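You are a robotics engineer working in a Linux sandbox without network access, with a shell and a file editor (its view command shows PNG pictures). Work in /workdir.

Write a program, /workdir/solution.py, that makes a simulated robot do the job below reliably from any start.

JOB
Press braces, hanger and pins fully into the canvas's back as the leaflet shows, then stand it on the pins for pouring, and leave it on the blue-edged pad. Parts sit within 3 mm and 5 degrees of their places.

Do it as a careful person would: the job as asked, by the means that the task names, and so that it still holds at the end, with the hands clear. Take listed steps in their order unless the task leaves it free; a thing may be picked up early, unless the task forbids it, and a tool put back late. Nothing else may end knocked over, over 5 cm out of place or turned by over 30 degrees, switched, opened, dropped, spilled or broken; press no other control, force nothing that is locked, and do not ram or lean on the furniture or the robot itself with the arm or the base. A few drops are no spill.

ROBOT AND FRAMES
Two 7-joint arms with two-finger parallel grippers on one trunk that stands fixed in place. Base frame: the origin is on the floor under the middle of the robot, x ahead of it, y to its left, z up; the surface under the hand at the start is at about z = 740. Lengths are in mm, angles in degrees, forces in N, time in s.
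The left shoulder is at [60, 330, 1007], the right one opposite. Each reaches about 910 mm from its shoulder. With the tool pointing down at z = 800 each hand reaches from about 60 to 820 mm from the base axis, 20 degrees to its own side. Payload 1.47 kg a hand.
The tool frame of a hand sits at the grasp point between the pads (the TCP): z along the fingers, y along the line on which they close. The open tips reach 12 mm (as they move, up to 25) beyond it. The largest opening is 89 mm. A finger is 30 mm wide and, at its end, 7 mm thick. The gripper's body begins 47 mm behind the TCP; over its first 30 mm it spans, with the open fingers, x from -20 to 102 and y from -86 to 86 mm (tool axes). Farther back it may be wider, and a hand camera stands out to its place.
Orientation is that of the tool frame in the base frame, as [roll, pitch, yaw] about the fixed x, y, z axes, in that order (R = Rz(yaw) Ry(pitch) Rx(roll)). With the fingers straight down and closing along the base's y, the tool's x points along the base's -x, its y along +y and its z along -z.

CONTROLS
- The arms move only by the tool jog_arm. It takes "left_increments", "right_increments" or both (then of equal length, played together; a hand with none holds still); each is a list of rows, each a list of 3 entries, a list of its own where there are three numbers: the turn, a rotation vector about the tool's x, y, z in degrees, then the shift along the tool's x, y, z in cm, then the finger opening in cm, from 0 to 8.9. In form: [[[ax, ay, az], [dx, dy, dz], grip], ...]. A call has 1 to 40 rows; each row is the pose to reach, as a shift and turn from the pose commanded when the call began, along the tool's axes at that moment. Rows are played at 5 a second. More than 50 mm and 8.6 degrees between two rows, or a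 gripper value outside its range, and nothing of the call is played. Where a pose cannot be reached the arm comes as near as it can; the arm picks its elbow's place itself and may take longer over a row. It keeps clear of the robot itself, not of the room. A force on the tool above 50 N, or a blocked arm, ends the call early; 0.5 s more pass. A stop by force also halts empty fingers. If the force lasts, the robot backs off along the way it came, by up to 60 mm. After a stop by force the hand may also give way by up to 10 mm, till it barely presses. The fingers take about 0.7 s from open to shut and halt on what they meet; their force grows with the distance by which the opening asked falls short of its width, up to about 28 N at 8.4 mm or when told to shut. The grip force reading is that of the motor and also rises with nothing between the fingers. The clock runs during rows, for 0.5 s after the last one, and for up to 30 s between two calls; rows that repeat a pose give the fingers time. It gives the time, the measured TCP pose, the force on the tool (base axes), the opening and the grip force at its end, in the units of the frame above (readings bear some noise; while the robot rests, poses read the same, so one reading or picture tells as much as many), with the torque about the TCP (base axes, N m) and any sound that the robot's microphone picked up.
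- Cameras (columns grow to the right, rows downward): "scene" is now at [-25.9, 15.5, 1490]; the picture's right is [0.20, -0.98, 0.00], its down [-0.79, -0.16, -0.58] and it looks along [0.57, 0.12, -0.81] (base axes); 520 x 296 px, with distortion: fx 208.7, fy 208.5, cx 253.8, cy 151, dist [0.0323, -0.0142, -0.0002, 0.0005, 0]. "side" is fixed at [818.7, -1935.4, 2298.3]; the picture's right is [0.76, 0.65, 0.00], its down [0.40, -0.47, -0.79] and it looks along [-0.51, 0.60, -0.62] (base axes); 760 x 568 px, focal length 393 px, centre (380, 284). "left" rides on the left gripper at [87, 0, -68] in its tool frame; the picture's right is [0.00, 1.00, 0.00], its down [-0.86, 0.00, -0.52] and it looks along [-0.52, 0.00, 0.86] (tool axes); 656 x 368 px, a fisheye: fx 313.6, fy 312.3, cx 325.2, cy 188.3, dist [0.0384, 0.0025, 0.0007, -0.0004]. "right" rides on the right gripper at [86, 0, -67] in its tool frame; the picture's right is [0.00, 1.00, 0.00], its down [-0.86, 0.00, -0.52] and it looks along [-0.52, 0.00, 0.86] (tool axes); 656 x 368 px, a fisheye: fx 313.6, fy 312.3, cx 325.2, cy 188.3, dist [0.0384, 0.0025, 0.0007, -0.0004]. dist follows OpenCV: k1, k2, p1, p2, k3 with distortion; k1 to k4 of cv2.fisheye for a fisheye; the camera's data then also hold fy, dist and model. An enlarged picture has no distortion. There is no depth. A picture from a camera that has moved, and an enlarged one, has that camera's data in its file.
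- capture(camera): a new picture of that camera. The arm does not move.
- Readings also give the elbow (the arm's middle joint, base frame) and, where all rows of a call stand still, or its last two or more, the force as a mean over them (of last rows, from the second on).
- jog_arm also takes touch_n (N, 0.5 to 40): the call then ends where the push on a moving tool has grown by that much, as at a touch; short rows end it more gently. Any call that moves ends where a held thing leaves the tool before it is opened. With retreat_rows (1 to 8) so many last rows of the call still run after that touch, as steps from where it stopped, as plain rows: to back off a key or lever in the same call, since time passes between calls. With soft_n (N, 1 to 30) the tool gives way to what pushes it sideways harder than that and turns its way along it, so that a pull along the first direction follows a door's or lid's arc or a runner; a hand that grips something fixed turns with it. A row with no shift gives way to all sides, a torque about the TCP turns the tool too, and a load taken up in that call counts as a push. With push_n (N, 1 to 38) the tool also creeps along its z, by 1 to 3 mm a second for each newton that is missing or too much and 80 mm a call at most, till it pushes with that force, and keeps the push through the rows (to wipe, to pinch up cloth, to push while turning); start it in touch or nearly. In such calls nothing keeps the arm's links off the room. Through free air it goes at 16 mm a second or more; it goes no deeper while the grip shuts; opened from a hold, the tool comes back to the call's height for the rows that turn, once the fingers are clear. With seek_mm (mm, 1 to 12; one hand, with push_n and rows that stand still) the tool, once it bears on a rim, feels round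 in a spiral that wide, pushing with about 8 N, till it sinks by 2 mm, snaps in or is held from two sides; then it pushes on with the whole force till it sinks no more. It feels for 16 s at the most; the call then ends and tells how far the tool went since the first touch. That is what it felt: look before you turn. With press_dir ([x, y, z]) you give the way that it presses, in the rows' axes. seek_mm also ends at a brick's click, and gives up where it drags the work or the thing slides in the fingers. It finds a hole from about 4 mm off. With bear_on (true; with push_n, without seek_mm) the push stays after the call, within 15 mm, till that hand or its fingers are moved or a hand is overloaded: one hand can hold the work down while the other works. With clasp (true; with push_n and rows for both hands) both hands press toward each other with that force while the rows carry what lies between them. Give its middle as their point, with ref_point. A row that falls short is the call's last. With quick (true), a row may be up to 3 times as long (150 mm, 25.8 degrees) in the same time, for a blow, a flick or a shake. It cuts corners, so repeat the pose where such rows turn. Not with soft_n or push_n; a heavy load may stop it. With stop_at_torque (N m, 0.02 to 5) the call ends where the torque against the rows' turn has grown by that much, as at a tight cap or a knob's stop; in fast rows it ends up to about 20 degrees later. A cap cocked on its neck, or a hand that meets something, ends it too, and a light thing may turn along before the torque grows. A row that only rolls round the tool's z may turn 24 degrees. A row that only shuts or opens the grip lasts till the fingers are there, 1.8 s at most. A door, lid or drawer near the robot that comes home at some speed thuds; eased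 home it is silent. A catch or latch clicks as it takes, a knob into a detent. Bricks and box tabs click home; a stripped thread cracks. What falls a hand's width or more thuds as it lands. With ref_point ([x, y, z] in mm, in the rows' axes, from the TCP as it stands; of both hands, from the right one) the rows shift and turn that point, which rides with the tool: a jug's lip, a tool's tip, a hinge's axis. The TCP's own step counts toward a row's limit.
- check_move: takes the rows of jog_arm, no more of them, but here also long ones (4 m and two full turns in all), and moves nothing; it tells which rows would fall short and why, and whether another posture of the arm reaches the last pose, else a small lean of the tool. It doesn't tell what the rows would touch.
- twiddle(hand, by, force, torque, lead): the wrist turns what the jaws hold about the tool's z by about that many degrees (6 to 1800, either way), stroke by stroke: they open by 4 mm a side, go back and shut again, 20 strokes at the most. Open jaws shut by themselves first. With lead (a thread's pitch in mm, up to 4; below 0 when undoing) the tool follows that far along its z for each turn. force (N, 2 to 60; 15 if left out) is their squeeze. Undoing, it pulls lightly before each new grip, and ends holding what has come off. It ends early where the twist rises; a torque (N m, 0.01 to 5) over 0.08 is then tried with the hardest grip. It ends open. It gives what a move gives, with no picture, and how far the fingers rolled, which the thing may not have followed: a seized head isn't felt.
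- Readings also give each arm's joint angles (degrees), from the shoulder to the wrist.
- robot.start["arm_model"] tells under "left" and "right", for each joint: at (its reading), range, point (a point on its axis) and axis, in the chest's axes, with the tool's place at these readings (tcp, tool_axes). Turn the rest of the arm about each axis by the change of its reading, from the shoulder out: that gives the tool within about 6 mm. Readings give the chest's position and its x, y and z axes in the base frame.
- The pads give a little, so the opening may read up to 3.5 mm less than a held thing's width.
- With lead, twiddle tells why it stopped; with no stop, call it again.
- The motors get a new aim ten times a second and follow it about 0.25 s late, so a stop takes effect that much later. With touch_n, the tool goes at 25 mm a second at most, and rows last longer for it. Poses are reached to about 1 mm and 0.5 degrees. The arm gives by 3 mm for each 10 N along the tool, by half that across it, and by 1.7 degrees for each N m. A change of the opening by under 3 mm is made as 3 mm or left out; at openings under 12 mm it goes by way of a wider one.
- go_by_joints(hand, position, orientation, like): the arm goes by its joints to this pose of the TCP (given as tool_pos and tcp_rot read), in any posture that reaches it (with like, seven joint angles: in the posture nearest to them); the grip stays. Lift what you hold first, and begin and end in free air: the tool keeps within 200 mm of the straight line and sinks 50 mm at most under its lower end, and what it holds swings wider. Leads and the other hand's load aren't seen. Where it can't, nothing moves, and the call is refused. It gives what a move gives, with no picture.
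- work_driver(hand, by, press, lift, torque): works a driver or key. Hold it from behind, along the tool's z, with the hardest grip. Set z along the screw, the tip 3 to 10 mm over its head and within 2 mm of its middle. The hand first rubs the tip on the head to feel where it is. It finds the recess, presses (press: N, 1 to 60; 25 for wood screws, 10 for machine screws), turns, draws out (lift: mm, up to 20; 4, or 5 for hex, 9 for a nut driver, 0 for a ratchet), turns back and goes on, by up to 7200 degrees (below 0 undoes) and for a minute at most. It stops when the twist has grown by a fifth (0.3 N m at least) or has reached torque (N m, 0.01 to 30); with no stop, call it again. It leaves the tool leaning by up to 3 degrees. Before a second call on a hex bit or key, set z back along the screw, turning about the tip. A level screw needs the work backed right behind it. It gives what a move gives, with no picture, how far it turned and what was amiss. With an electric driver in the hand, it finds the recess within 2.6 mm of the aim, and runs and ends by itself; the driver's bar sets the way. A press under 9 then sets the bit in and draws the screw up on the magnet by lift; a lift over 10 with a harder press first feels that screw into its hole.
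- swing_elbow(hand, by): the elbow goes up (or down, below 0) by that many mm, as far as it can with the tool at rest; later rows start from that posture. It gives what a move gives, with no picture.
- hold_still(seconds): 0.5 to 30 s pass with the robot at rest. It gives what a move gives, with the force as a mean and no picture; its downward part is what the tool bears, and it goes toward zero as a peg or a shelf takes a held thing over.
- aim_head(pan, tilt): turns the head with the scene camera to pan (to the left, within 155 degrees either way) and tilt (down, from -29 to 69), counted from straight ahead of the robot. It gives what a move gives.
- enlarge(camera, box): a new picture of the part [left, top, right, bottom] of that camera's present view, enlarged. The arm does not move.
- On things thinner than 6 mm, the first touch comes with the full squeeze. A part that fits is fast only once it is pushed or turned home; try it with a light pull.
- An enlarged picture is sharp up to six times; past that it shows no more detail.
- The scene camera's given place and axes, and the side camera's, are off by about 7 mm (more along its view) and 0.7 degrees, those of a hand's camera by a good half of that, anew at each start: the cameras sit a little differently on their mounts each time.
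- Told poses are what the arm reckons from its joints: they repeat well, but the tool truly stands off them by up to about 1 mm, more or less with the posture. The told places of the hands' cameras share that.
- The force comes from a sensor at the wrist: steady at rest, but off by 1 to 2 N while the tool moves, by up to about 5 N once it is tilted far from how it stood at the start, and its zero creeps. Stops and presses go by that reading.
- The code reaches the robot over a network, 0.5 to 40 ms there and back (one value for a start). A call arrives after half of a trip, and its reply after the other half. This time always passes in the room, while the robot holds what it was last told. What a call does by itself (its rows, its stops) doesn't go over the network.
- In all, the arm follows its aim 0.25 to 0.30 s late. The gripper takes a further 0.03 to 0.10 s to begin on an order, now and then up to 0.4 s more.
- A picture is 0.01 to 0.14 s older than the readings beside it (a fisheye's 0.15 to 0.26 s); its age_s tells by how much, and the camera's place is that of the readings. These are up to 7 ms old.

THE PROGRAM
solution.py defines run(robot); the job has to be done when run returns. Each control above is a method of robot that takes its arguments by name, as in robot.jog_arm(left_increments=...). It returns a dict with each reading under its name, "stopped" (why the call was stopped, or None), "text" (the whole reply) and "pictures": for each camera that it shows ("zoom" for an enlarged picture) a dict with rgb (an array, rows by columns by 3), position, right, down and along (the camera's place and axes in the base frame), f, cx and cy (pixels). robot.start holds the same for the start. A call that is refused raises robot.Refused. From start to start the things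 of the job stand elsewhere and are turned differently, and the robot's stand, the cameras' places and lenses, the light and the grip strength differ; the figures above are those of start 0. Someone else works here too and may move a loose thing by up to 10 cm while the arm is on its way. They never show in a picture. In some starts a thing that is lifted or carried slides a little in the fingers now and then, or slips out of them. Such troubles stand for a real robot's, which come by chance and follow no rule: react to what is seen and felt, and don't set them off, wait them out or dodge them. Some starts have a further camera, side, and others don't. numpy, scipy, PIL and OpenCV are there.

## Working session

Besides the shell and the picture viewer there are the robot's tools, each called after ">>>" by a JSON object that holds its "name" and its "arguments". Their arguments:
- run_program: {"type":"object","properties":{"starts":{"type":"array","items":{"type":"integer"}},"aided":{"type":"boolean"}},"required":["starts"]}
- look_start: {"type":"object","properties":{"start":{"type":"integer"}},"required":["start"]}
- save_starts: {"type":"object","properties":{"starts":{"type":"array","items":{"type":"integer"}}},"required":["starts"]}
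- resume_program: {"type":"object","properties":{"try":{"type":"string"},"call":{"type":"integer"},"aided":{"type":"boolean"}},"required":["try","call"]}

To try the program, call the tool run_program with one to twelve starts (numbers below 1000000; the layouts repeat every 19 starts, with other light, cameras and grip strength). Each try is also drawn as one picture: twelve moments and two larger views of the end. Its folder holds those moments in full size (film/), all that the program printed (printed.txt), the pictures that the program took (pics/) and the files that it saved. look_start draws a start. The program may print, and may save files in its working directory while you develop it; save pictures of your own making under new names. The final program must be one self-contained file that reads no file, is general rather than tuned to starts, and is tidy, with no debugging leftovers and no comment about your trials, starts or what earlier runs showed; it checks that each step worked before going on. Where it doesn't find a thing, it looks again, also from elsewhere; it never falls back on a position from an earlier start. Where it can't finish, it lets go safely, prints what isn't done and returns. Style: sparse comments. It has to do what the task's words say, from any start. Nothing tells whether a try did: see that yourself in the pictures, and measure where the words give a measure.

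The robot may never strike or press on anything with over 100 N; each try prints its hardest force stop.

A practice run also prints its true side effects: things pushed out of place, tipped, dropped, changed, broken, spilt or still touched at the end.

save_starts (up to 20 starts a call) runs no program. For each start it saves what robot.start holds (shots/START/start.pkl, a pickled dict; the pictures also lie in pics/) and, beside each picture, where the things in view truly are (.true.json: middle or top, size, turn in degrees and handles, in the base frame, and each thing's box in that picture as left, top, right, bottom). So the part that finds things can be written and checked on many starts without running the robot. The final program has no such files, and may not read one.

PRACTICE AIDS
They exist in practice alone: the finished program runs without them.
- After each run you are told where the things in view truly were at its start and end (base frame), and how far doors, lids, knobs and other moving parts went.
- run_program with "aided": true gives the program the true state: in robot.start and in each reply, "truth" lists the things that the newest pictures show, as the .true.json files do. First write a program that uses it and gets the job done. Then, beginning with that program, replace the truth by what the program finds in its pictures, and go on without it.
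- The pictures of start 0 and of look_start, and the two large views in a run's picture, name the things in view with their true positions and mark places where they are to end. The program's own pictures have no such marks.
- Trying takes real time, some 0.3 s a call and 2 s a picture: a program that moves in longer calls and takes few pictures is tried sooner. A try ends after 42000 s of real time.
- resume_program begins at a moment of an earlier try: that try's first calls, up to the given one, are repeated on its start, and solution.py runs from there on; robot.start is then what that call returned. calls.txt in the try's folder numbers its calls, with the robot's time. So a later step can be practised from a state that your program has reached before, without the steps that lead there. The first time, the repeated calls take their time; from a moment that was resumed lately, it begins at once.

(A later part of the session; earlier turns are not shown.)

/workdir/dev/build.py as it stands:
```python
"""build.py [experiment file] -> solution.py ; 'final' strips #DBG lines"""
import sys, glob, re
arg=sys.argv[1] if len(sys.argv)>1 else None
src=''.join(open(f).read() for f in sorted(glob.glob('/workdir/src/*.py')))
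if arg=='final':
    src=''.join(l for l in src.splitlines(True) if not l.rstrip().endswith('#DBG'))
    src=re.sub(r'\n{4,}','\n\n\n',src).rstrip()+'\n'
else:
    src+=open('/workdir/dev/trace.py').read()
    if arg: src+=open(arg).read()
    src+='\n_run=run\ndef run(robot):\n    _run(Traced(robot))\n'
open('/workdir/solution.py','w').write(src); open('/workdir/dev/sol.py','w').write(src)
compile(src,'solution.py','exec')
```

```bash
cd /workdir && cat src/i_hanger.py src/j_pins.py src/k_flip.py src/l_run.py dev/trace.py dev/x.sh dev/l.sh
```

```text
LENGTH, WIDTH = 2 * HANGER[:2]
HANGER_CORNERS = np.vstack([corners(HANGER * (1, 1, 0.5)) - Z * HANGER[2] / 2, [(x, 0, -HANGER[2] - PRONG) for x in (19, -19)]])


def see_hanger(bench):
    """Finds the hanger where it lies on its side; tells the pose of the side that is up."""
    bench.things.pop('loose hanger', None)
    for hand, area, pictures in bench.see_small_parts():
        for guess in find_hangers(pictures, area)[:2]:
            hand.visit(guess.p, 170, off=6)
            picture = hand.look(guess.p, 55)
            _, side = search([picture], Grid(Pose(guess.p), 50, 0.6), SIDE_EDGES, range(0, 360, 3), absent=NOT_HANGER)[0]
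            side, share = fit_outline([picture], side, SIDE_EDGES + PRONG_EDGES, (1.5, 0.8), (2, 2, 0.01, 0.01, 0.01, 4), 1)
            dbg('hanger', guess, side, share, true(bench.robot, 'sawtooth hanger'))  #DBG
            if share > 0.55:
                bench.things['loose hanger'] = Box(side @ Pose((0, 8, -6)), np.array([24.5, 8, 6]))
                return side
    raise Trouble('the hanger was not found')


def end_grip(azimuth, lean, roll, offset):
    """A grip on the two ends of the lying hanger, in the frame of its upper side."""
    rise = 1.2 + (15 - abs(offset)) * np.sin(np.radians(abs(lean))) + 0.55 * abs(roll)
    R = tool_axes(azimuth, lean) @ turn(X, roll)
    return pinch(np.array([0, 4, rise - WIDTH]), R, LENGTH, 0) @ Pose((offset, 0, 0))


def take_hanger(bench, hand, side, grip):
    """Grips the hanger by its ends, starting from above the grip; tells its pose in the hand."""
    hand.grip(LENGTH + 11)
    hand.go((side @ grip).moved(40 * Z))
    picture = hand.look(side((0, 4, -6)), 40)
    seen, share = fit_outline([picture], side, SIDE_EDGES + PRONG_EDGES, (2, 1), (2, 2, 0.01, 0.01, 0.01, 4), 1)
    dbg('take hanger', seen, share)  #DBG
    if share < 0.4:
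        raise Trouble('the hanger is not where it was')
    pinch_at(hand, side @ grip, LENGTH, 'hanger')
    del bench.things['loose hanger']
    held = hand.pose.inv() @ side @ ON_SIDE
    held.p[1] = 0
    hand.go(hand.pose.moved(40 * Z), speed=100)
    return held


def end_grips(side, leans, rolls):
    return [('loose hanger', side, end_grip(azimuth, lean, roll, offset), LENGTH, abs(offset) / 8 + abs(lean) / 10 + abs(roll) / 2)
            for azimuth in (90, -90) for lean in leans for roll in rolls for offset in (0, 8, -8)]


def pick_hanger(bench):
    """Takes the hanger in the upright right hand, after laying it elsewhere if need be; tells its pose there."""
    for _ in range(3):
        side = see_hanger(bench)
        choice = approach(bench, bench.right, end_grips(side, [0], [0]))
        if choice:
            return take_hanger(bench, bench.right, *choice[1:3])
        for hand in (bench.right, bench.left):
            choice = approach(bench, hand, end_grips(side, (0, 12, -12, 25, -25, 38, -38), (0, 6, -6)))
            if choice:
                put_aside(bench, hand, take_hanger(bench, hand, *choice[1:3])(HANGER_CORNERS))
                break
    raise Trouble('the hanger could not be picked up')


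def held_hanger(hand, held):
    """Looks at the hanger in the left hand; tells its pose there."""
    picture, pose = hand.look(hand.pose(held.p), 34), hand.pose @ held
    a, b, c = HANGER - 0.1
    x = a * np.sign(held.R[0, 0])
    end = [(x, b, 0), (x, b, -c), (x, -b, -c), (x, -b, 0)]
    seen, share = refit([picture], pose, rectangle(a, b) + list(zip(end, end[1:])), [(x, 0, 0) for x in (0, 3, -3, 6, -6)],
                        (2, 1, 0.5), (3, 0.5, 2, 0.5, 3, 0.5), 0.8)
    dbg('held hanger', hand.pose.inv() @ seen, share)  #DBG
    if share < 0.6:
        raise Trouble('the hanger has shifted in the fingers')
    return hand.pose.inv() @ seen @ flat(0, 0, 0, 180 * (toothed(picture, seen) < -0.1))


def toothed(picture, hanger):
    """Above zero if the teeth are on the side that the hanger's y points to."""
    x = np.arange(-11.4, 11.5, 0.2)
    wave = np.exp(2j * np.pi * x / 5.7)
    swings = []
    for side in (1, -1):
        points = np.stack(np.broadcast_arrays(x, side * np.array([[4.6], [5.0], [5.4]]), 0), -1)
        rgb = np.log(picture.sample(picture.project(hanger(points))) + 12).mean(0)
        swings.append(norm(np.abs(wave @ (rgb - rgb.mean(0)))) / len(x))
    dbg('teeth', swings)  #DBG
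    return swings[0] - swings[1]


def hand_over(bench, held):
    """The left hand takes the hanger from the right one, from behind; tells its pose in the left hand."""
    left, right = bench.left, bench.right
    grip = pinch(np.array([6.0, 0, 0]), tool_axes(180), WIDTH, 6.5)
    for roll, yaw in [(r, y) for y in (0, 25, -25, 50, -50) for r in (45, 60, 30)]:
        hanger = Pose(bench.canvas.p + 75 * Z, turn(Z, 180 + yaw) @ turn(X, roll))
        give, take = hanger @ held.inv(), hanger @ grip
        ways = [[pose @ Pose(-Z * back) for back in (90, 0)] for pose in (give, take)]
        plans = [hand.plan([way], gap=70, fingers=True) for hand, way in zip((right, left), ways)]
        if all(plans):
            break
    else:
        raise Trouble('the hands cannot meet')
    dbg('hand over', roll, yaw, plans)  #DBG
    right.travel(ways[0][0], plans[0].posture)
    left.travel(ways[1][0], plans[1].posture)
    left.grip(WIDTH + 14)
    right.go(give)
    hanger, pictures = right.pose @ held, []
    for back in (60, 25):
        left.go(hanger @ grip @ Pose(-Z * back))
        pictures.append(left.look(hanger.p, 34))
    sides = [((-20, y, 0), (20, y, 0)) for y in (HANGER[1], -HANGER[1])]
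    seen, share = refit(pictures, hanger, sides, [(0, y, 0) for y in (0, 3, -3)], (2, 1, 0.5), (0.01, 3, 1, 0.01, 0.01, 1), 0.8)
    teeth = sum(toothed(picture, seen) for picture in pictures)
    dbg('offered', hanger, seen, share, true(bench.robot, 'sawtooth hanger'))  #DBG
    if share < 0.45:
        raise Trouble('the hanger has shifted in the fingers')
    left.go(seen @ grip @ Pose(-Z * 14))
    if left.feel(seen @ grip, 4) > 2.5:
        raise Trouble('the hanger was not handed over')
    held = left.pose.inv() @ seen @ flat(0, 0, 0, 180 * (teeth < 0))
    left.take('hanger', WIDTH, lambda: put_aside(bench, left, held(HANGER_CORNERS)))
    right.grip(LENGTH + 14)
    right.go(right.pose @ Pose(-Z * 90), speed=100)
    return held


def lay_hanger(bench):
    hand = bench.left
    held = hand_over(bench, pick_hanger(bench))
    bench.use(hand)

    def height():
        return (hand.pose @ held).p[2] - BACK - HANGER[2]

    for _ in range(5):
        held = held_hanger(hand, held)
        goal = bench.canvas @ HANGER_SEAT @ held.inv()
        hand.begin([[goal @ Pose((-35, 0, -45)), goal]], skip=BARE)
        if not bench.check_holes(hand.look(bench.canvas(HANGER_HOLES), 70), HANGER_HOLES):
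            bench.see_canvas(hand)
            continue
        held = held_hanger(hand, held)
        goal = bench.canvas @ HANGER_SEAT @ held.inv()
        hand.go(goal.moved(12 * Z))
        hand.settle(goal.moved(12 * Z), 2)
        hand.feel(goal.moved(1.5 * Z), 4)
        dbg('lay', height(), hand.force)  #DBG
        if height() > 4:
            wiggle(hand, bench.canvas(HANGER_SEAT.p), 4, 2.2, 1.5)
            dbg('wiggled', height(), hand.force)  #DBG
        if height() < 4:
            hand.push(8, [hand.pose] * 6, soft_n=1)
            dbg('pushed', height(), hand.force)  #DBG
            hand.push(1, [hand.pose] * 4, soft_n=1)
            return hand.release(35)
        hand.go(hand.pose.moved(25 * Z), speed=50)
    raise Trouble('the hanger did not go into its holes')


def fit_hanger(bench):
    fit(bench, 'hanger', lambda: lay_hanger(bench), HANGER_SEAT([(x, 0, 0) for x in (0, 19, -19)]),
        Box(HANGER_SEAT @ Pose(-Z * HANGER[2] / 2), HANGER * (1, 1, 0.5)))


HEAD, HEAD_MIDDLE = 22.4, 29.4
PIN_RIMS = np.array([r * heading(a) + z * Z for r, z in [(0, -NEEDLE), *PIN_PROFILE[[1, 6]]] for a in range(0, 360, 20)])


def head_grips(pin):
    """Pinches on a pin's head from which it can be set upright: (pose in the pin's frame, width, cost)."""
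    down = -pin.R[2]
    if down[2] > 0.85:
        return []
    if down[2] < -0.85:
        rolls = [(a, 0) for a in range(0, 360, 20)]
    else:
        rolls = [(bearing(down) + a, abs(a) / 6) for a in (0, 8, -8, 16, -16)]
    return [(pinch(Z * HEAD_MIDDLE, tool_axes(roll, slant), HEAD, depth) @ Pose((-ahead, 0, 0)), HEAD, cost + extra + (slant < 60))
            for roll, cost in rolls for slant in (65, 55) for ahead, depth, extra in ((6, 7, 0), (9, 5.5, 1.5))]


def any_grips(pin):
    """Grips that are good enough to lay a pin elsewhere: across its head, or from its head to its point."""
    toward, length = bearing(pin.R[:, 2]), PIN_HEIGHT + NEEDLE
    kinds = [(a + b, HEAD_MIDDLE, HEAD, depth, 10, abs(b) / 10 + (7 - depth) / 3)
             for a in (0, 180) for b in (0, 18, -18) for depth in (7, 4)]
    leans = ((0, 0), (0, 1), (0, -1), (20, 0.8), (-20, -0.8))
    if abs(pin.R[2, 2]) < 0.17:
        kinds += [(a + b, PIN_HEIGHT - length / 2, length, 7, 8, 2 + abs(b) / 4) for a in (90, -90) for b in (0, 8, -8)]
    if pin.R[2, 2] < -0.85:
        kinds, leans = [(a, 2, 2 * PIN_PROFILE[1, 0], 8, 0, 0) for a in range(0, 360, 30)], ((30, 0), (-30, 0))
    grips = []
    for azimuth, middle, width, depth, reach, cost in kinds:
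        for lean, offset in leans:
            pose = pinch(pin(Z * middle), tool_axes(toward + azimuth, lean), width, depth) @ Pose((offset * reach, 0, 0))
            grips.append((pin.inv() @ pose, width, cost + abs(offset) / 2 + abs(lean) / 10))
    return grips


def take_pin(bench, hand, name, pin, grip, width):
    """Grips a pin, starting from well above the grip, and lifts it; tells its pose in the hand."""
    pictures = []
    hand.grip(width + 9)
    for height in (70, 30):
        hand.go((pin @ grip).moved(height * Z))
        pictures.append(hand.look(pin_middle(pin), 36))
    seen, share = fit_pin(pictures, pin, (4, 4, 4, 6, 6, 0.01))
    dbg('take pin', pin_middle(pin), pin_middle(seen), pin.apart(seen), share, 'width', width, pin @ grip, seen(PIN_RIMS)[:, 2].min())  #DBG
    if share < 0.3 or norm(pin_middle(seen) - pin_middle(pin)) > 12:
        raise Trouble('the pin is not where it was')
    hovering, sight = seen(PIN_RIMS)[:, 2].min() - TABLE, pin_middle(seen) - pictures[0].camera.p
    if hovering < 3:
        seen = seen.moved(-sight * hovering / sight[2])
    pose = seen @ grip
    pinch_at(hand, pose.moved(Z * max(0, TABLE + 1 - lowest_finger(pose, width))), width, 'pin')
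    del bench.things[name]
    held = hand.pose.inv() @ seen
    hand.go(hand.pose.moved(50 * Z), speed=60)
    return held


def see_pins(bench):
    """Looks about until all pins are accounted for."""
    loose = len(PIN_HOLES) - sum(name.startswith('pin') for name in bench.fitted)
    if not any(len(bench.pins) >= loose for _ in bench.see_small_parts()) and not bench.pins:
        raise Trouble('no loose pin was found')


def pin_grips(bench, grips_of):
    """Grips on the loose pins; any that lie on the canvas come first."""
    pins = list(enumerate(bench.pins))
    astray = [(k, pin) for k, pin in pins if box_distance(bench.things['canvas cloth'], pin_middle(pin) * (1, 1, 0) + TABLE * Z) < 20]
    return [('loose pin %d' % k, pin, *grip) for k, pin in astray or pins for grip in grips_of(pin)]


def pick_pin(bench):
    """Takes a pin in the right hand so that it can be set upright, after laying it elsewhere if need be; tells its pose there."""
    for _ in range(4):
        choice = approach(bench, bench.right, pin_grips(bench, head_grips))
        if choice:
            take_pin(bench, bench.right, *choice)
            held = choice[2].inv()
            return held @ flat(0, 0, 0, bearing(held.R[1]) + 90)
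        for hand in (bench.right, bench.left):
            choice = approach(bench, hand, pin_grips(bench, any_grips))
            if choice:
                put_aside(bench, hand, take_pin(bench, hand, *choice)(PIN_RIMS), (65, -65) if choice[1].R[2, 2] < -0.85 else (0,))
                break
        see_pins(bench)
    raise Trouble('no pin could be picked up')


def held_pin(hand, held):
    """Looks at the pin in the hand, which shows all but its place along its axis; tells its pose there."""
    picture = hand.look(hand.pose(pin_middle(held)), 30)
    starts = [hand.pose @ held.swung(turn(Y, a), held(Z * HEAD_MIDDLE)) for a in (0, 8, -8, 16, -16)]
    seen, share = max((fit_pin([picture], s, (4, 0.7, 0.01, 1.5, 8, 0.01), 200) for s in starts), key=lambda fit: fit[1])
    dbg('held pin', held, hand.pose.inv() @ seen, share, hand.gap)  #DBG
    if share < 0.5:
        raise Trouble('the pin has shifted in the fingers')
    return hand.pose.inv() @ seen


def hole_ways(bench, hole, held):
    """Ways to bring a held pin home, each from where the camera sees the hole."""
    seats = [flat(*bench.canvas(hole), a) for a in range(0, 360, 15)]
    return [[seat @ Pose((-88, 0, NEEDLE + 32)) @ held.inv(), seat @ held.inv()] for seat in seats]


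def lay_pin(bench, hole):
    hand, usual = bench.right, pinch(Z * HEAD_MIDDLE, tool_axes(0, 55), HEAD, 0).inv()
    if not hand.plan(hole_ways(bench, hole, usual)):
        lay_out_canvas(bench, 180)
    see_pins(bench)
    if any(norm(pin.p - bench.canvas(hole) - 5 * Z) < 8 and pin.R[2, 2] > 0.97 for pin in bench.pins):
        return bench.put_pins([])
    held = pick_pin(bench)

    def height():
        return (hand.pose @ held).p[2] - BACK

    for _ in range(5):
        held = held_pin(hand, held)
        hand.begin(hole_ways(bench, hole, held))
        picture = hand.look(bench.canvas(hole), 90)
        held = held_pin(hand, held)
        picture.hide((hand.pose @ held)([12.5 * heading(a) + z * Z for a in range(0, 360, 20) for z in (0, PIN_HEIGHT)]))
        if not bench.check_holes(picture, [hole]):
            bench.see_canvas(hand)
            continue
        goal = flat(*bench.canvas(hole), (hand.pose @ held).yaw) @ held.inv()
        hand.go(goal.moved((NEEDLE + 25) * Z), goal.moved((NEEDLE + 9) * Z), speed=80)
        hand.settle(goal.moved((NEEDLE + 9) * Z), 2)
        hand.feel(goal.moved(1.5 * Z), 3)
        dbg('lay', height(), hand.force, goal.inv() @ hand.pose)  #DBG
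        if height() > 10:
            wiggle(hand, bench.canvas(hole), 2, 1.8)
            dbg('wiggled', height(), hand.force)  #DBG
        for force in (8, 12):
            if height() > 5:
                hand.push(force, [hand.pose] * 8, soft_n=1)
                dbg('pushed', height(), hand.force, goal.inv() @ hand.pose)  #DBG
        if height() < 7.5:
            hand.push(1, [hand.pose] * 5, soft_n=1)
            return hand.release(45)
        hand.go(hand.pose.moved(30 * Z), speed=50)
    raise Trouble('the pin did not go into its hole')


def fit_corner(bench, number):
    hole = PIN_HOLES[number]
    fit(bench, 'pin %d' % number, lambda: lay_pin(bench, hole), [hole + Z * PIN_HEIGHT] * 2,
        Box(Pose(hole + Z * PIN_HEIGHT / 2), np.array([HEAD, HEAD, PIN_HEIGHT]) / 2))


# The canvas is raised about the lower edge of its hanger side, and lowered about the heads of the pins on that side.
RAISING_PIVOT = np.array([0, CANVAS[1], -THICK])
LOWERING_PIVOT = np.array([0, PIN_HOLES[0, 1] + HEAD / 2, PIN_HEIGHT])
TOP_EDGE = np.array([0, -CANVAS[1], 0])
LANDING, PITCH, LOOSE = 60.0, 32.0, 56.0


def tilted(canvas, pivot, angle):
    return canvas.swung(turn(canvas.R[:, 0], angle), canvas(pivot))


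def edge_grip(azimuth):
    """A grip on the middle of the bar opposite the hanger, across the canvas's thickness."""
    return pinch(TOP_EDGE - Z * THICK / 2, turn(X, 90) @ tool_axes(azimuth), THICK, 26)


def stands(bench):
    """Places on the pad for the canvas on its pins, each with its cost."""
    rim = np.vstack([along_edges(rectangle(*CANVAS, z), 20)[0] for z in (0, -THICK)])
    boxes, found = bench.boxes(but=WHOLE), []
    for x, y, yaw in [(x, y, yaw) for x in (-15, -30, -42) for y in (0, 30, -30) for yaw in (0, 10, -10)]:
        stand = bench.pad @ flat(x, y, PIN_HEIGHT, 90 + yaw) @ Pose(R=turn(X, 180))
        points = np.vstack([stand(rim), tilted(stand, LOWERING_PIVOT, LANDING)(rim)])
        room = min(box_distance(box, points).min() for box in boxes)
        margin = (PAD - np.abs(bench.pad.inv()(stand(rim))[:, :2])).min()
        if room > 5 and margin > 8:
            found.append((stand, max(0, 25 - room) / 5 + max(0, 30 - margin) / 10))
    return found


def swinging(raised, stand, grip):
    """The hand's way that swings the hanging canvas out, till its lower pins are just over the pad."""
    landing = tilted(stand, LOWERING_PIVOT, LANDING)
    poses = [raised.toward(landing, share) for share in np.linspace(0, 1, 7)]
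    low = [min(pose([RAISING_PIVOT, -TOP_EDGE, LOWERING_PIVOT])[:, 2]) for pose in poses]
    return [pose.moved((TABLE + 16 - z) * Z) @ grip for pose, z in zip(poses, low)]


def lowering(stand, grip):
    """The hand's ways that lower the canvas onto its pins: first gripping it, then with it lying on the lower finger."""
    gripped = [tilted(stand, LOWERING_PIVOT, angle) for angle in np.linspace(LANDING, PITCH, 5)]
    opened = gripped[-1] @ grip.moved(-Z * (LOOSE - THICK) / 2)
    loose = [opened.moved(tilted(stand, LOWERING_PIVOT, angle)(TOP_EDGE) - gripped[-1](TOP_EDGE)) for angle in (24, 16, 8, 0)]
    loose.append(loose[-1].moved(-4 * Z))
    return [pose @ grip for pose in gripped], loose + [loose[-1] @ Pose(-60 * Z)]


def plan_raising(bench, hand, arc):
    """A grip from above with which the hand can take the canvas along the arc and then leave, its way and the plan."""
    side = hand.sign
    grips = [(bar_grip(2, -side * 112, 90 + 90 * side, lean), abs(lean) / 10) for lean in (0, 15)]
    grips += [(bar_grip(2 + side, side * 80, azimuth, lean), 0.5 + abs(lean) / 10) for azimuth in (0, 180) for lean in (0, 15, -15)]
    grips = [g for g in grips if finger_room([arc[0] @ g[0]], BAR + 18, bench.boxes(but=BARE))[0] > 2]
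    ways = [[pose @ grip for pose in (arc[0].moved(60 * Z), *arc, arc[-1] @ Pose(55 * Z))] for grip, _ in grips]
    for way in ways:
        aside = Pose(way[-1].p + side * 170 * Y, way[0].R)
        way += [way[-1].toward(aside, share) for share in (1 / 3, 2 / 3, 1)]
    found = ways and hand.plan(ways, [cost for _, cost in grips], BAR + 18, skip=WHOLE)
    return found and (grips[found.number][0], ways[found.number], found)


def plan_lowering(bench, hand, raised):
    """A grip and a stand with which the hand can take the raised canvas and lower it, and the plan."""
    options = [(edge_grip(azimuth), stand, cost) for stand, cost in stands(bench) for azimuth in (0, 180)]
    ways = [[raised @ grip @ Pose(-70 * Z)] + swinging(raised, stand, grip) + sum(lowering(stand, grip), [])
            for grip, stand, _ in options]
    found = ways and hand.plan(ways, [cost for _, _, cost in options], LOOSE, skip=WHOLE)
    return found and (*options[found.number][:2], found)


def plan_turning(bench):
    """The hand that raises the canvas, the canvas's arc, which also draws it back and aside, and both hands' plans."""
    rim, boxes, found = along_edges(rectangle(*CANVAS, -THICK), 20)[0], bench.boxes(but=WHOLE), []
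    for angle, back, aside in product((85, 76), (60, 100, 25), (0, 60)):
        for hand in (bench.right, bench.left):
            slide = Z - back * bench.canvas.R[:, 1] - hand.sign * aside * Y
            arc = [tilted(bench.canvas, RAISING_PIVOT, -angle * s).moved(s * slide) for s in np.linspace(0, 1, 9)]
            if min(box_distance(box, pose(rim)).min() for box in boxes for pose in arc[1:]) < 8:
                continue
            raising = plan_raising(bench, hand, arc)
            taking = raising and plan_lowering(bench, hand.other, arc[-1])
            if taking:
                found.append((raising[2].cost + taking[2].cost + aside / 200, hand, arc, raising, taking))
                dbg('turning', hand.side, angle, back, aside, raising[2].cost, taking[2].cost)  #DBG
    if not found:
        raise Trouble('no way to turn the canvas over was found')
    return min(found, key=lambda option: option[0])[1:]


def raise_canvas(bench):
    """One hand tilts the canvas up and the other takes its top bar; tells that hand, its grip and the place to stand it."""
    giver, arc, (grip, way, plan), (top_grip, stand, top_plan) = plan_turning(bench)
    taker, top, raising, leaving = giver.other, arc[-1] @ top_grip, way[1:len(arc) + 1], way[len(arc) + 1:]
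    bench.use(giver).travel(way[0], plan.posture)
    take_bar(bench, giver, grip,
             lambda: giver.move(*[pose for pose in raising[::-1] if pose.p[2] < giver.pose.p[2] + 3], speed=80, spin=20))
    giver.go(*raising[1:], speed=80, spin=20)
    bench.put_canvas(arc[-1])
    taker.grip(LOOSE)
    taker.travel(top @ Pose(-70 * Z), top_plan.posture)
    taker.go(top @ Pose(-36 * Z))
    if taker.feel(top) > 3:
        raise Trouble('the canvas was not handed over')
    taker.take('canvas', THICK, lambda: lower_canvas(bench, taker, top_grip, stand))
    giver.grip(BAR + 18, slowly=True)
    giver.go(*leaving, speed=120)
    with suppress(Trouble):
        giver.park()
    return taker, top_grip, stand


def lower_canvas(bench, hand, grip, stand):
    hand.load = hand.load._replace(put_back=lambda: hand.feel(lowering(stand, grip)[0][-1]))
    hand.move(*swinging(bench.canvas, stand, grip), speed=80, spin=20)
    landing = lowering(stand, grip)[0][0]
    hand.feel(landing.moved(-4 * Z), 2.5)
    slid = np.clip(hand.pose.p[2] - landing.p[2], 0, 14) / np.sin(np.radians(LANDING))
    dbg('landed', hand.pose.p - landing.p, hand.force, hand.gap)  #DBG
    stand = stand.moved(stand.R[:, 1] * slid * np.cos(np.radians(LANDING)))
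    gripped, loose = lowering(stand, grip.moved(-slid * Y))
    hand.move(*gripped[1:], speed=70, spin=15)
    hand.grip(LOOSE, slowly=True)
    hand.move(*loose[:-2], speed=50)
    hand.move(*loose[-2:], speed=40)
    bench.put_canvas(stand)
    hand.go(hand.pose.moved(110 * Z))


def see_standing(bench):
    """Looks for the canvas's face at the height of a canvas on its pins; tells its pose, or None."""
    hand, level = bench.use(bench.left), bench.pad @ Pose((-20, 0, PIN_HEIGHT + THICK))
    hand.visit(level.p, 430, off=2)
    hand.clear_view()
    picture = hand.look(level(corners(np.append(PAD + 40, 0))))
    found = search([picture], Grid(level, 330, 3), rectangle(*CANVAS), range(0, 180, 2), 3)
    fits = [fit_outline([picture], pose, rectangle(*CANVAS), (8, 4, 2), (20, 20, 10, 0.01, 0.01, 10), 6) for _, pose in found]
    pose, share = max(fits, key=lambda fit: fit[1])
    dbg('standing', pose, share)  #DBG
    dark = np.median(picture.plan_view(Grid(pose, CANVAS, 10))[0]) < 0.6 * np.percentile(picture.rgb, 95)
    return pose if share > 0.6 and abs(pose.p[2] - level.p[2]) < 12 and dark and not back_up(picture, pose) else None


def turn_over(bench):
    face = see_standing(bench) if bench.canvas.R[2, 2] < 0.9 else None
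    if not face:
        lay_out_canvas(bench)
        lower_canvas(bench, *raise_canvas(bench))
        face = see_standing(bench)
    if not face or (np.abs(bench.pad.inv()(face(PIN_HOLES))[:, :2]) > PAD - HEAD / 2).any():
        raise Trouble('the canvas does not stand on the pad')


PREPARING = [('finding the canvas', Bench.survey),
             ('measuring the right camera', lambda bench: bench.calibrate(bench.right)),
             ('finding the small parts', see_hanger),
             ('finding the braces', lambda bench: [bench.see_brace(brace) for brace in (SHORT, LONG)]),
             ('laying out the canvas', lay_out_canvas)]
FITTING = [('fitting the long brace', lambda bench: fit_brace(bench, LONG)),
           ('fitting the short brace', lambda bench: fit_brace(bench, SHORT)),
           ('fitting the hanger', fit_hanger),
           ('fitting the first pin', lambda bench: fit_corner(bench, 2)),
           ('fitting the second pin', lambda bench: fit_corner(bench, 0)),
           ('fitting the third pin', lambda bench: fit_corner(bench, 1)),
           ('fitting the fourth pin', lambda bench: fit_corner(bench, 3))]
STEPS = PREPARING + FITTING + [('standing the canvas on its pins', turn_over)]


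def accomplish(bench, name, step):
    bench.readings['snaps'] = 0
    for attempt in range(8):
        try:
            if attempt and (name, step) in FITTING:
                lay_out_canvas(bench, leeway=60 if attempt < 3 else 15)
            step(bench)
            state(bench)  #DBG
            return True
        except (Trouble, bench.robot.Refused) as trouble:
            print('While %s: %s.' % (name, trouble))
            dbg('TROUBLE', name, trouble, 'call', bench.robot.n)  #DBG
            for hand in sorted((bench.left, bench.right), key=lambda hand: bool(hand.load)):
                hand.let_go()
    return False


def run(robot):
    bench = Bench(robot)
    first = restore(bench) if 'RESUMED' in globals() else 0  #DBG
    for k, (name, step) in enumerate(STEPS):
        if k < first: continue  #DBG
        bench.step = k + 1  #DBG
        if not accomplish(bench, name, step):
            print('Not done: %s.' % ', '.join(name for name, _ in STEPS[k:]))
            break
    else:
        print('The canvas stands on its pins on the pad.')
    for hand in (bench.left, bench.right):
        with suppress(Trouble, robot.Refused):
            hand.park()

import time as _time, pickle as _pickle
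np.set_printoptions(suppress=True, linewidth=200, precision=2)
_LOG=[]
def dbg(*a):
    s=' '.join(('%.2f'%x if isinstance(x,(float,np.floating)) else str(x)) for x in a)
    with open('log.txt','a') as f: f.write(s+'\n')
class Traced:
    def __init__(s,r): s.r=r; s.start=r.start; s.Refused=r.Refused; s.n=0; s.truth=r.start.get('truth'); s.fix()
    def fix(s):
        pics=s.start.get('pictures') or {}
        if 'left' in pics and 'right' in pics and s.start.get('clock',0)<1: return
        s.start=dict(s.start); s.start.update(s.r.hold_still(seconds=0.5))
        s.start['pictures']={k:s.r.capture(camera=k)['pictures'][k] for k in('left','right')}
        s.n=globals().get('RESUMED',0)+3
    def __getattr__(s,name):
        def f(**k):
            try: r=getattr(s.r,name)(**k)
            except s.Refused as e:
                dbg('   REFUSED',name,str(e)[:200]); raise
            s.n+=1
            if r.get('truth'): s.truth=r['truth']
            if name in('jog_arm','go_by_joints'):
                side=k.get('hand') or ('left' if 'left_increments' in k else 'right')
                o={a:b for a,b in k.items() if a not in('left_increments','right_increments','hand','position','orientation','like')}
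                extra=[l for l in r['text'].split('\n') if not l.startswith(('left_','right_','clock','chest','head pan','left joints','right joints'))]
                dbg('  #%d %.0fs %s %s'%(s.n,r['clock'],name[:3],side[0]),r[side+'_tool_pos'],r[side+'_tcp_rot'],'F',r[side+'_force'],'g',r[side+'_finger_gap'],'q',np.round(r[side+'_joint angles']).astype(int).tolist(),o or '',r['stopped'] or '',' | '.join(extra)[:300])
            elif name in('enlarge','capture'):
                dbg('  #%d pic'%s.n,k)
                for p in r['pictures'].values(): cv2.imwrite('p%04d.jpg'%s.n,np.asarray(p['rgb'])[:,:,::-1],[1,93]) if False else None
            return r
        return f
def true(robot,name):
    return [{k:t[k] for k in('centre','top','yaw','tilt') if k in t} for t in robot.truth or [] if t['name']==name]
def state(b):
    _pickle.dump(dict(pad=b.pad,canvas=b.canvas,things=b.things,fitted=b.fitted,err=b.scene_error,l=b.left.correction,r=b.right.correction),open('state.pkl','wb')) if False else None
    P=lambda p:'Pose(%s,%s)'%(p.p.tolist(),p.R.tolist())
    B=lambda d:'{'+','.join('%r:Box(%s,np.array(%s))'%(k,P(v.pose),list(map(float,v.half))) for k,v in d.items())+'}'
    with open('state%d.py'%b.robot.n,'w') as f:
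        f.write('RESUMED=%d\n'%b.robot.n); f.write('def restore(b):\n b.pad=%s\n b.things.update(%s)\n b.fitted.update(%s)\n b.put_canvas(%s)\n b.scene_error=np.array(%s)\n b.left.correction=%s\n b.right.correction=%s\n for h in (b.left,b.right): h.opening=0 if h.read("gripper_force")>5 else min(h.gap,OPEN)\n return %d\n'%(P(b.pad),B(b.things),B(b.fitted),P(b.canvas),b.scene_error.tolist(),P(b.left.correction),P(b.right.correction),getattr(b,'step',0)))
    dbg('STATE',b.robot.n,getattr(b,'step',0),'clock',b.readings['clock'])
#!/bin/bash
# x.sh statefile expfile
cd /workdir; cat "$@" > dev/exp_tmp.py; python3 dev/build.py dev/exp_tmp.py
#!/bin/bash
# l.sh run-folder : non-move log lines;  l.sh folder pattern : matching move lines
d=$(ls -d /workdir/runs/$1*); for x in $d; do echo "== $x"; if [ -z "$2" ]; then grep -v '^  #' $x/log.txt | cut -c1-220; else grep -E "$2" $x/log.txt | sed 's/, .press_dir[^}]*//' | cut -c1-260; fi; done
```

```bash
cd /workdir && python3 dev/build.py && echo built
```

```text
built
```

>>> {"name": "run_program", "arguments": {"starts": [0,1,2,4], "aided": true}}

```text
start 0: the program ran to its end; ended at 854 s after 690 calls; force stops 0; side effects: none; picture: runs/032_start0/film.png
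truly, at the start (base frame, mm): blue-edged pad top [555.0, 170.0, 740.0], turned -90.0 degrees; pouring canvas middle [537.0, 176.0, 749.0], turned 12.0 degrees; long brace middle [556.0, 511.0, 765.0], turned 17.0 degrees; short brace middle [572.0, 457.0, 765.0], turned -73.0 degrees; sawtooth hanger middle [658.0, -286.0, 746.0], turned 73.0 degrees; red push pin middle [465.0, -203.0, 750.0], turned -89.0 degrees; red push pin middle [653.0, -155.0, 750.0], turned -53.0 degrees; red push pin middle [625.0, -220.0, 750.0], turned -75.0 degrees; red push pin middle [493.0, -286.0, 750.0], turned -97.0 degrees; pin block middle [548.0, -138.0, 750.0], turned -97.0 degrees; brace rest middle [564.0, 484.0, 750.0], turned -73.0 degrees; leaflet middle [884.0, 271.0, 873.0], turned -85.0 degrees
truly, at the end (base frame, mm): blue-edged pad top [555.0, 170.0, 740.0], turned -90.0 degrees; pouring canvas middle [483.0, 148.0, 749.0], turned 90.0 degrees; long brace middle [483.0, 148.0, 753.0], turned -90.0 degrees; short brace middle [483.0, 148.0, 753.0], turned -90.0 degrees; sawtooth hanger middle [357.0, 148.0, 758.0], turned 90.0 degrees; red push pin middle [465.0, -203.0, 750.0], turned -89.0 degrees; red push pin middle [653.0, -155.0, 750.0], turned -53.0 degrees; red push pin middle [526.0, -270.0, 750.0], turned -76.0 degrees; red push pin middle [603.0, -11.0, 768.0], turned 138.0 degrees; brace rest middle [564.0, 484.0, 750.0], turned -73.0 degrees
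While fitting the second pin: the pin is not where it was.
While fitting the second pin: the pin is not where it was.
While fitting the second pin: the pin is not where it was.
While fitting the second pin: the pin is not where it was.
While fitting the second pin: the pin is not where it was.
While fitting the second pin: the pin is not where it was.
While fitting the second pin: the pin is not where it was.
While fitting the second pin: the pin is not where it was.
Not done: fitting the second pin, fitting the third pin, fitting the fourth pin, standing the canvas on its pins.

start 1: the program ran to its end; ended at 907 s after 673 calls; force stops 1, the hardest at 50 N; side effects: none; picture: runs/032_start1/film.png
truly, at the start (base frame, mm): blue-edged pad top [505.0, 120.0, 740.0], turned -90.0 degrees; pouring canvas middle [490.0, 149.0, 749.0], turned 69.0 degrees; long brace middle [554.0, 501.0, 765.0], turned -19.0 degrees; short brace middle [536.0, 448.0, 765.0], turned -109.0 degrees; sawtooth hanger middle [444.0, -145.0, 746.0], turned -94.0 degrees; red push pin middle [328.0, -235.0, 750.0], turned -178.0 degrees; red push pin middle [375.0, -187.0, 750.0], turned -22.0 degrees; red push pin middle [712.0, -161.0, 750.0], turned -145.0 degrees; red push pin middle [511.0, -283.0, 750.0], turned -94.0 degrees; pin block middle [606.0, -149.0, 750.0], turned -97.0 degrees; brace rest middle [545.0, 475.0, 750.0], turned -109.0 degrees; leaflet middle [821.0, 145.0, 873.0], turned -90.0 degrees
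truly, at the end (base frame, mm): blue-edged pad top [505.0, 120.0, 740.0], turned -90.0 degrees; pouring canvas middle [494.0, 121.0, 781.0], turned 100.0 degrees; long brace middle [494.0, 121.0, 777.0], turned -80.0 degrees; short brace middle [494.0, 121.0, 777.0], turned -80.0 degrees; sawtooth hanger middle [618.0, 144.0, 772.0], turned 100.0 degrees; red push pin middle [584.0, 299.0, 762.0], turned -35.0 degrees; red push pin middle [404.0, -57.0, 762.0], turned 56.0 degrees; red push pin middle [347.0, 256.0, 761.0], turned -81.0 degrees; red push pin middle [641.0, -14.0, 762.0], turned -127.0 degrees; brace rest middle [545.0, 475.0, 750.0], turned -109.0 degrees
The canvas stands on its pins on the pad.

start 2: the program ran to its end; ended at 1072 s after 788 calls; force stops 0; side effects: none; picture: runs/032_start2/film.png
truly, at the start (base frame, mm): blue-edged pad top [505.0, 20.0, 740.0], turned -90.0 degrees; pouring canvas middle [497.0, 17.0, 749.0], turned -6.0 degrees; long brace middle [413.0, 376.0, 765.0], turned 1.0 degrees; short brace middle [414.0, 320.0, 765.0], turned -89.0 degrees; sawtooth hanger middle [634.0, -292.0, 746.0], turned -119.0 degrees; red push pin middle [591.0, -378.0, 750.0], turned -71.0 degrees; red push pin middle [337.0, -270.0, 750.0], turned -157.0 degrees; red push pin middle [535.0, -386.0, 750.0], turned -62.0 degrees; red push pin middle [441.0, -428.0, 750.0], turned -139.0 degrees; brace rest middle [414.0, 348.0, 750.0], turned -89.0 degrees; pin block middle [480.0, -295.0, 750.0], turned -90.0 degrees; leaflet middle [832.0, 23.0, 873.0], turned -88.0 degrees
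truly, at the end (base frame, mm): blue-edged pad top [505.0, 20.0, 740.0], turned -90.0 degrees; pouring canvas middle [493.0, -10.0, 781.0], turned 90.0 degrees; long brace middle [493.0, -10.0, 777.0], turned -90.0 degrees; short brace middle [493.0, -10.0, 777.0], turned -90.0 degrees; sawtooth hanger middle [619.0, -10.0, 772.0], turned 90.0 degrees; red push pin middle [613.0, 149.0, 762.0], turned -135.0 degrees; red push pin middle [615.0, -169.0, 762.0], turned 122.0 degrees; red push pin middle [372.0, 148.0, 761.0], turned -48.0 degrees; red push pin middle [374.0, -170.0, 762.0], turned -107.0 degrees; brace rest middle [414.0, 348.0, 750.0], turned -89.0 degrees; pin block middle [480.0, -295.0, 750.0], turned -90.0 degrees
While fitting the hanger: the hanger is not where it was.
While fitting the third pin: the pin 1 did not snap home.
While fitting the third pin: the pin slipped in the fingers.
The canvas stands on its pins on the pad.

start 4: the program ran to its end; ended at 986 s after 719 calls; force stops 1, the hardest at 50 N; side effects: none; picture: runs/032_start4/film.png
truly, at the start (base frame, mm): blue-edged pad top [655.0, 120.0, 740.0], turned -90.0 degrees; pouring canvas middle [647.0, 158.0, 749.0], turned -95.0 degrees; long brace middle [595.0, 469.0, 765.0], turned 4.0 degrees; short brace middle [599.0, 413.0, 765.0], turned -86.0 degrees; sawtooth hanger middle [487.0, -200.0, 746.0], turned -164.0 degrees; red push pin middle [715.0, -93.0, 757.0], turned 80.0 degrees; red push pin middle [597.0, -309.0, 750.0], turned -35.0 degrees; red push pin middle [791.0, -179.0, 750.0], turned -103.0 degrees; red push pin middle [507.0, -294.0, 750.0], turned -161.0 degrees; pin block middle [625.0, -159.0, 750.0], turned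 -90.0 degrees; brace rest middle [597.0, 441.0, 750.0], turned -86.0 degrees
truly, at the end (base frame, mm): blue-edged pad top [655.0, 120.0, 740.0], turned -90.0 degrees; pouring canvas middle [647.0, 102.0, 781.0], turned 89.0 degrees; long brace middle [647.0, 102.0, 777.0], turned -91.0 degrees; short brace middle [647.0, 102.0, 777.0], turned -91.0 degrees; sawtooth hanger middle [773.0, 99.0, 772.0], turned 89.0 degrees; red push pin middle [530.0, 263.0, 762.0], turned 47.0 degrees; red push pin middle [771.0, 258.0, 762.0], turned -35.0 degrees; red push pin middle [764.0, -60.0, 762.0], turned -65.0 degrees; red push pin middle [524.0, -55.0, 762.0], turned -44.0 degrees; brace rest middle [597.0, 441.0, 750.0], turned -86.0 degrees
The canvas stands on its pins on the pad.
```

```bash
cd /workdir && dev/l.sh 032_start0 | tail -120
```

```text
pin [ 618.53 -223.83  749.46] -151.45 98.71 0.09
take pin [ 628.93 -217.96  750.24] [ 629.59 -218.03  750.55] (0.6090014331659599, 0.8838611661856385) 0.93 width 42.95 <[ 624.1 -220.8  766.2] [180.    0.  -59.5]> 740.14
pin [ 655.48 -151.52  749.79] 52.96 86.89 0.90
pin [ 529.97 -267.44  749.93] 29.77 85.42 0.91
pin [ 459.47 -202.88  750.08] 176.02 86.47 0.81
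pin [ 669.21 -145.03  750.84] -11.87 101.72 0.02
pin [ 459.36 -202.89  750.05] 175.71 85.64 0.87
pin [ 552.73 -252.08  785.57] 21.30 29.89 0.34
pin [ 461.41 -199.29  791.77] 170.99 21.77 -0.01
pin [ 546.34 -268.8   742.22] 150.76 73.90 0.07
pin [ 649.83 -159.87  749.55] -122.18 91.46 0.14
take pin [ 552.73 -252.08  785.57] [ 550.35 -254.54  804.4 ] (20.743819190322675, 8.507634219978929) 0.61 width 22.40 <[ 563.6 -267.4  800.9] [-133.   -48.1   59.7]> 782.95
TROUBLE fitting the second pin the pin is not where it was call 443
canvas 0.82 <[482.5 147.2 758. ] [-0. -0. 90.]> [np.float64(0.830212864176039), np.float64(0.17972940380232244)]
back up 1.81
   -> <[482.3 147.2 758. ] [-0.  -0.  90.1]> [{'centre': [483.0, 148.0, 749.0], 'yaw': 90.0, 'tilt': 0}]
lay out <[484.4 148.7 758. ] [ 0.  0. 90.]> 2.52 0.10
pin [ 655.71 -151.61  749.76] 52.79 86.49 0.91
pin [ 529.65 -267.66  750.12] 28.68 88.66 0.93
pin [ 459.37 -203.12  749.05] 176.38 88.04 0.78
pin [ 554.1  -253.66  782.47] 38.36 23.93 0.27
pin [ 669.79 -144.98  750.91] -11.75 96.13 0.07
pin [ 460.8  -199.48  791.51] 170.15 24.06 -0.03
pin [ 520.29 -273.06  749.47] -149.57 98.89 0.13
pin [ 650.13 -160.33  748.95] -119.89 99.24 0.13
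pin [ 544.37 -268.36  746.29] 146.18 90.31 -0.02
take pin [ 554.1  -253.66  782.47] [ 548.85 -249.37  801.07] (21.407897612104225, 11.509144706245037) -0.14 width 22.40 <[ 541.5 -249.   802.6] [159.5 -43.9  17. ]> 778.96
TROUBLE fitting the second pin the pin is not where it was call 479
canvas 0.82 <[482.6 147.4 758. ] [-0. -0. 90.]> [np.float64(0.7631235613567449), np.float64(0.1600803587657527)]
back up 1.82
   -> <[482.4 147.4 758. ] [-0. -0. 90.]> [{'centre': [483.0, 148.0, 749.0], 'yaw': 90.0, 'tilt': 0}]
lay out <[484.4 148.7 758. ] [ 0.  0. 90.]> 2.36 0.08
pin [ 655.59 -151.75  750.08] 52.95 85.36 0.86
pin [ 529.57 -267.63  750.8 ] 28.72 88.29 0.92
pin [ 459.56 -203.05  750.01] 176.70 87.48 0.77
pin [ 645.93 -145.82  786.79] -107.99 12.63 0.16
pin [ 553.92 -253.87  783.16] 44.96 23.83 0.40
pin [ 459.4  -199.48  791.27] 173.00 28.06 -0.01
pin [ 545.98 -268.97  741.92] -39.80 104.24 -0.05
take pin [ 553.92 -253.87  783.16] [ 548.05 -248.74  803.85] (24.24636070688711, 12.522494961688698) -0.20 width 22.40 <[ 540.6 -248.6  802.7] [156.2 -45.1  19.9]> 781.96
TROUBLE fitting the second pin the pin is not where it was call 513
canvas 0.82 <[482.3 147.2 758. ] [-0. -0. 90.]> [np.float64(0.761343002234593), np.float64(0.1522566701094159)]
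back up 1.84
   -> <[482.  147.2 758. ] [-0. -0. 90.]> [{'centre': [483.0, 148.0, 749.0], 'yaw': 90.0, 'tilt': 0}]
lay out <[484.4 148.7 758. ] [ 0.  0. 90.]> 2.71 0.09
pin [ 655.43 -151.63  749.67] 52.82 86.35 0.82
pin [ 529.33 -267.41  750.93] 28.65 89.07 0.91
pin [ 459.34 -203.    749.89] 176.76 88.30 0.75
pin [ 554.01 -253.9   782.81] 43.16 23.64 0.37
pin [ 649.91 -159.36  748.88] -125.09 96.82 0.14
pin [ 645.9  -145.64  786.54] -108.13 14.18 0.21
pin [ 518.86 -273.3   749.72] -152.89 93.62 0.14
pin [ 445.51 -206.39  750.91] 32.96 93.78 0.09
pin [ 648.59 -161.99  749.22] -121.31 93.25 0.09
pin [ 544.92 -268.94  741.57] -42.46 109.59 -0.03
take pin [ 554.01 -253.9   782.81] [ 548.39 -249.57  802.47] (22.914414585835676, 11.539843121756606) -0.17 width 22.40 <[ 540.8 -248.9  802.5] [157.2 -45.   19. ]> 780.25
TROUBLE fitting the second pin the pin is not where it was call 548
canvas 0.82 <[482.2 147.3 758. ] [-0. -0. 90.]> [np.float64(0.7962895856137131), np.float64(0.1799744854766579)]
back up 1.85
   -> <[481.9 147.4 758. ] [-0. -0. 90.]> [{'centre': [483.0, 148.0, 749.0], 'yaw': 90.0, 'tilt': 0}]
lay out <[484.4 148.7 758. ] [ 0.  0. 90.]> 2.74 0.07
pin [ 655.44 -151.71  749.96] 52.94 86.01 0.85
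pin [ 529.64 -267.54  750.57] 28.67 89.04 0.91
pin [ 459.56 -203.05  749.73] 176.62 87.50 0.75
pin [ 553.92 -253.65  782.97] 43.82 23.90 0.39
pin [ 645.77 -145.81  786.96] -110.22 13.02 0.16
pin [ 459.45 -199.68  791.29] 175.60 27.95 0.02
pin [ 650.39 -158.57  749.25] -125.00 99.78 0.20
pin [ 544.82 -268.38  745.77] 146.07 87.39 -0.05
pin [ 649.4  -161.34  749.68] -117.04 97.28 0.13
take pin [ 553.92 -253.65  782.97] [ 548.04 -248.53  804.4 ] (25.26127765357257, 14.549649360463667) -0.19 width 22.40 <[ 540.7 -248.5  802.6] [156.7 -44.8  19.5]> 783.17
TROUBLE fitting the second pin the pin is not where it was call 582
canvas 0.82 <[482.2 147.4 758. ] [-0. -0. 90.]> [np.float64(0.8226172828966051), np.float64(0.20147621106490168)]
back up 1.82
   -> <[482.  147.4 758. ] [-0. -0. 90.]> [{'centre': [483.0, 148.0, 749.0], 'yaw': 90.0, 'tilt': 0}]
lay out <[484.4 148.7 758. ] [ 0.  0. 90.]> 2.70 0.08
pin [ 655.46 -151.62  749.79] 52.59 85.79 0.82
pin [ 529.5  -267.5   750.65] 28.49 89.33 0.91
pin [ 459.34 -203.06  749.56] 176.47 87.41 0.77
pin [ 552.74 -252.6   787.47] 22.23 35.41 0.35
pin [ 459.44 -199.35  790.6 ] 169.76 25.98 -0.01
pin [ 646.17 -145.69  786.59] -104.52 12.37 0.15
pin [ 650.23 -158.77  748.71] -126.85 98.00 0.15
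pin [ 521.05 -272.1   750.56] -150.23 94.74 0.18
pin [ 649.83 -160.97  749.47] -116.55 96.28 0.14
pin [ 545.98 -268.95  742.34] 149.49 74.85 0.04
take pin [ 552.74 -252.6   787.47] [ 556.54 -253.15  817.15] (31.24196705594349, 10.336675054183036) -0.45 width 22.40 <[ 549.3 -254.   813.1] [180.  -19.6  22.2]> 797.16
TROUBLE fitting the second pin the pin is not where it was call 616
canvas 0.81 <[482.4 147.3 758. ] [-0. -0. 90.]> [np.float64(0.772958339812008), np.float64(0.15875894726132722)]
back up 1.82
   -> <[482.2 147.3 758. ] [-0. -0. 90.]> [{'centre': [483.0, 148.0, 749.0], 'yaw': 90.0, 'tilt': 0}]
lay out <[484.4 148.7 758. ] [ 0.  0. 90.]> 2.54 0.08
pin [ 655.38 -151.65  749.79] 52.62 86.54 0.84
pin [ 529.62 -267.74  749.54] 28.57 88.93 0.91
pin [ 459.3  -203.03  749.6 ] 176.23 87.08 0.81
pin [ 459.25 -203.08  749.2 ] 176.37 87.97 0.82
pin [ 645.78 -145.76  786.56] -107.17 12.92 0.16
pin [ 553.17 -253.19  784.85] 27.73 28.90 0.34
pin [ 459.22 -199.87  790.94] 174.55 27.91 0.02
pin [ 459.62 -202.95  750.27] 175.91 84.59 0.79
pin [ 649.94 -159.28  748.61] -125.42 96.74 0.16
pin [ 648.47 -162.65  749.42] -117.42 93.01 0.12
take pin [ 553.17 -253.19  784.85] [ 559.16 -260.06  802.39] (20.960603418324368, 7.7004013439845425) -0.37 width 22.40 <[ 563.7 -267.6  801.2] [-137.6  -47.    63.9]> 780.54
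TROUBLE fitting the second pin the pin is not where it was call 651
canvas 0.82 <[482.2 147.5 758. ] [-0. -0. 90.]> [np.float64(0.822546773292633), np.float64(0.1670024502934049)]
back up 1.83
   -> <[481.9 147.6 758. ] [-0. -0. 90.]> [{'centre': [483.0, 148.0, 749.0], 'yaw': 90.0, 'tilt': 0}]
lay out <[484.4 148.7 758. ] [ 0.  0. 90.]> 2.68 0.08
pin [ 655.56 -151.63  750.08] 52.89 86.90 0.89
pin [ 459.64 -203.03  749.89] 176.11 86.88 0.80
pin [ 529.84 -267.6   750.17] 29.31 87.19 0.91
pin [ 669.33 -145.48  751.33] -15.70 96.68 0.04
pin [ 459.59 -203.13  749.14] 176.03 88.18 0.81
pin [ 554.07 -253.71  783.88] 44.23 23.75 0.39
pin [ 461.34 -199.26  791.99] 171.26 24.02 -0.04
pin [ 545.01 -269.39  741.09] -44.87 111.07 -0.01
pin [ 650.17 -159.77  748.81] -120.80 100.84 0.16
pin [ 649.82 -159.89  748.93] -123.83 98.83 0.19
take pin [ 554.07 -253.71  783.88] [ 547.91 -248.88  805.57] (24.972590705596705, 11.219163614003406) -0.28 width 22.40 <[ 540.8 -248.6  803.5] [156.6 -45.   19.6]> 783.29
TROUBLE fitting the second pin the pin is not where it was call 686
```

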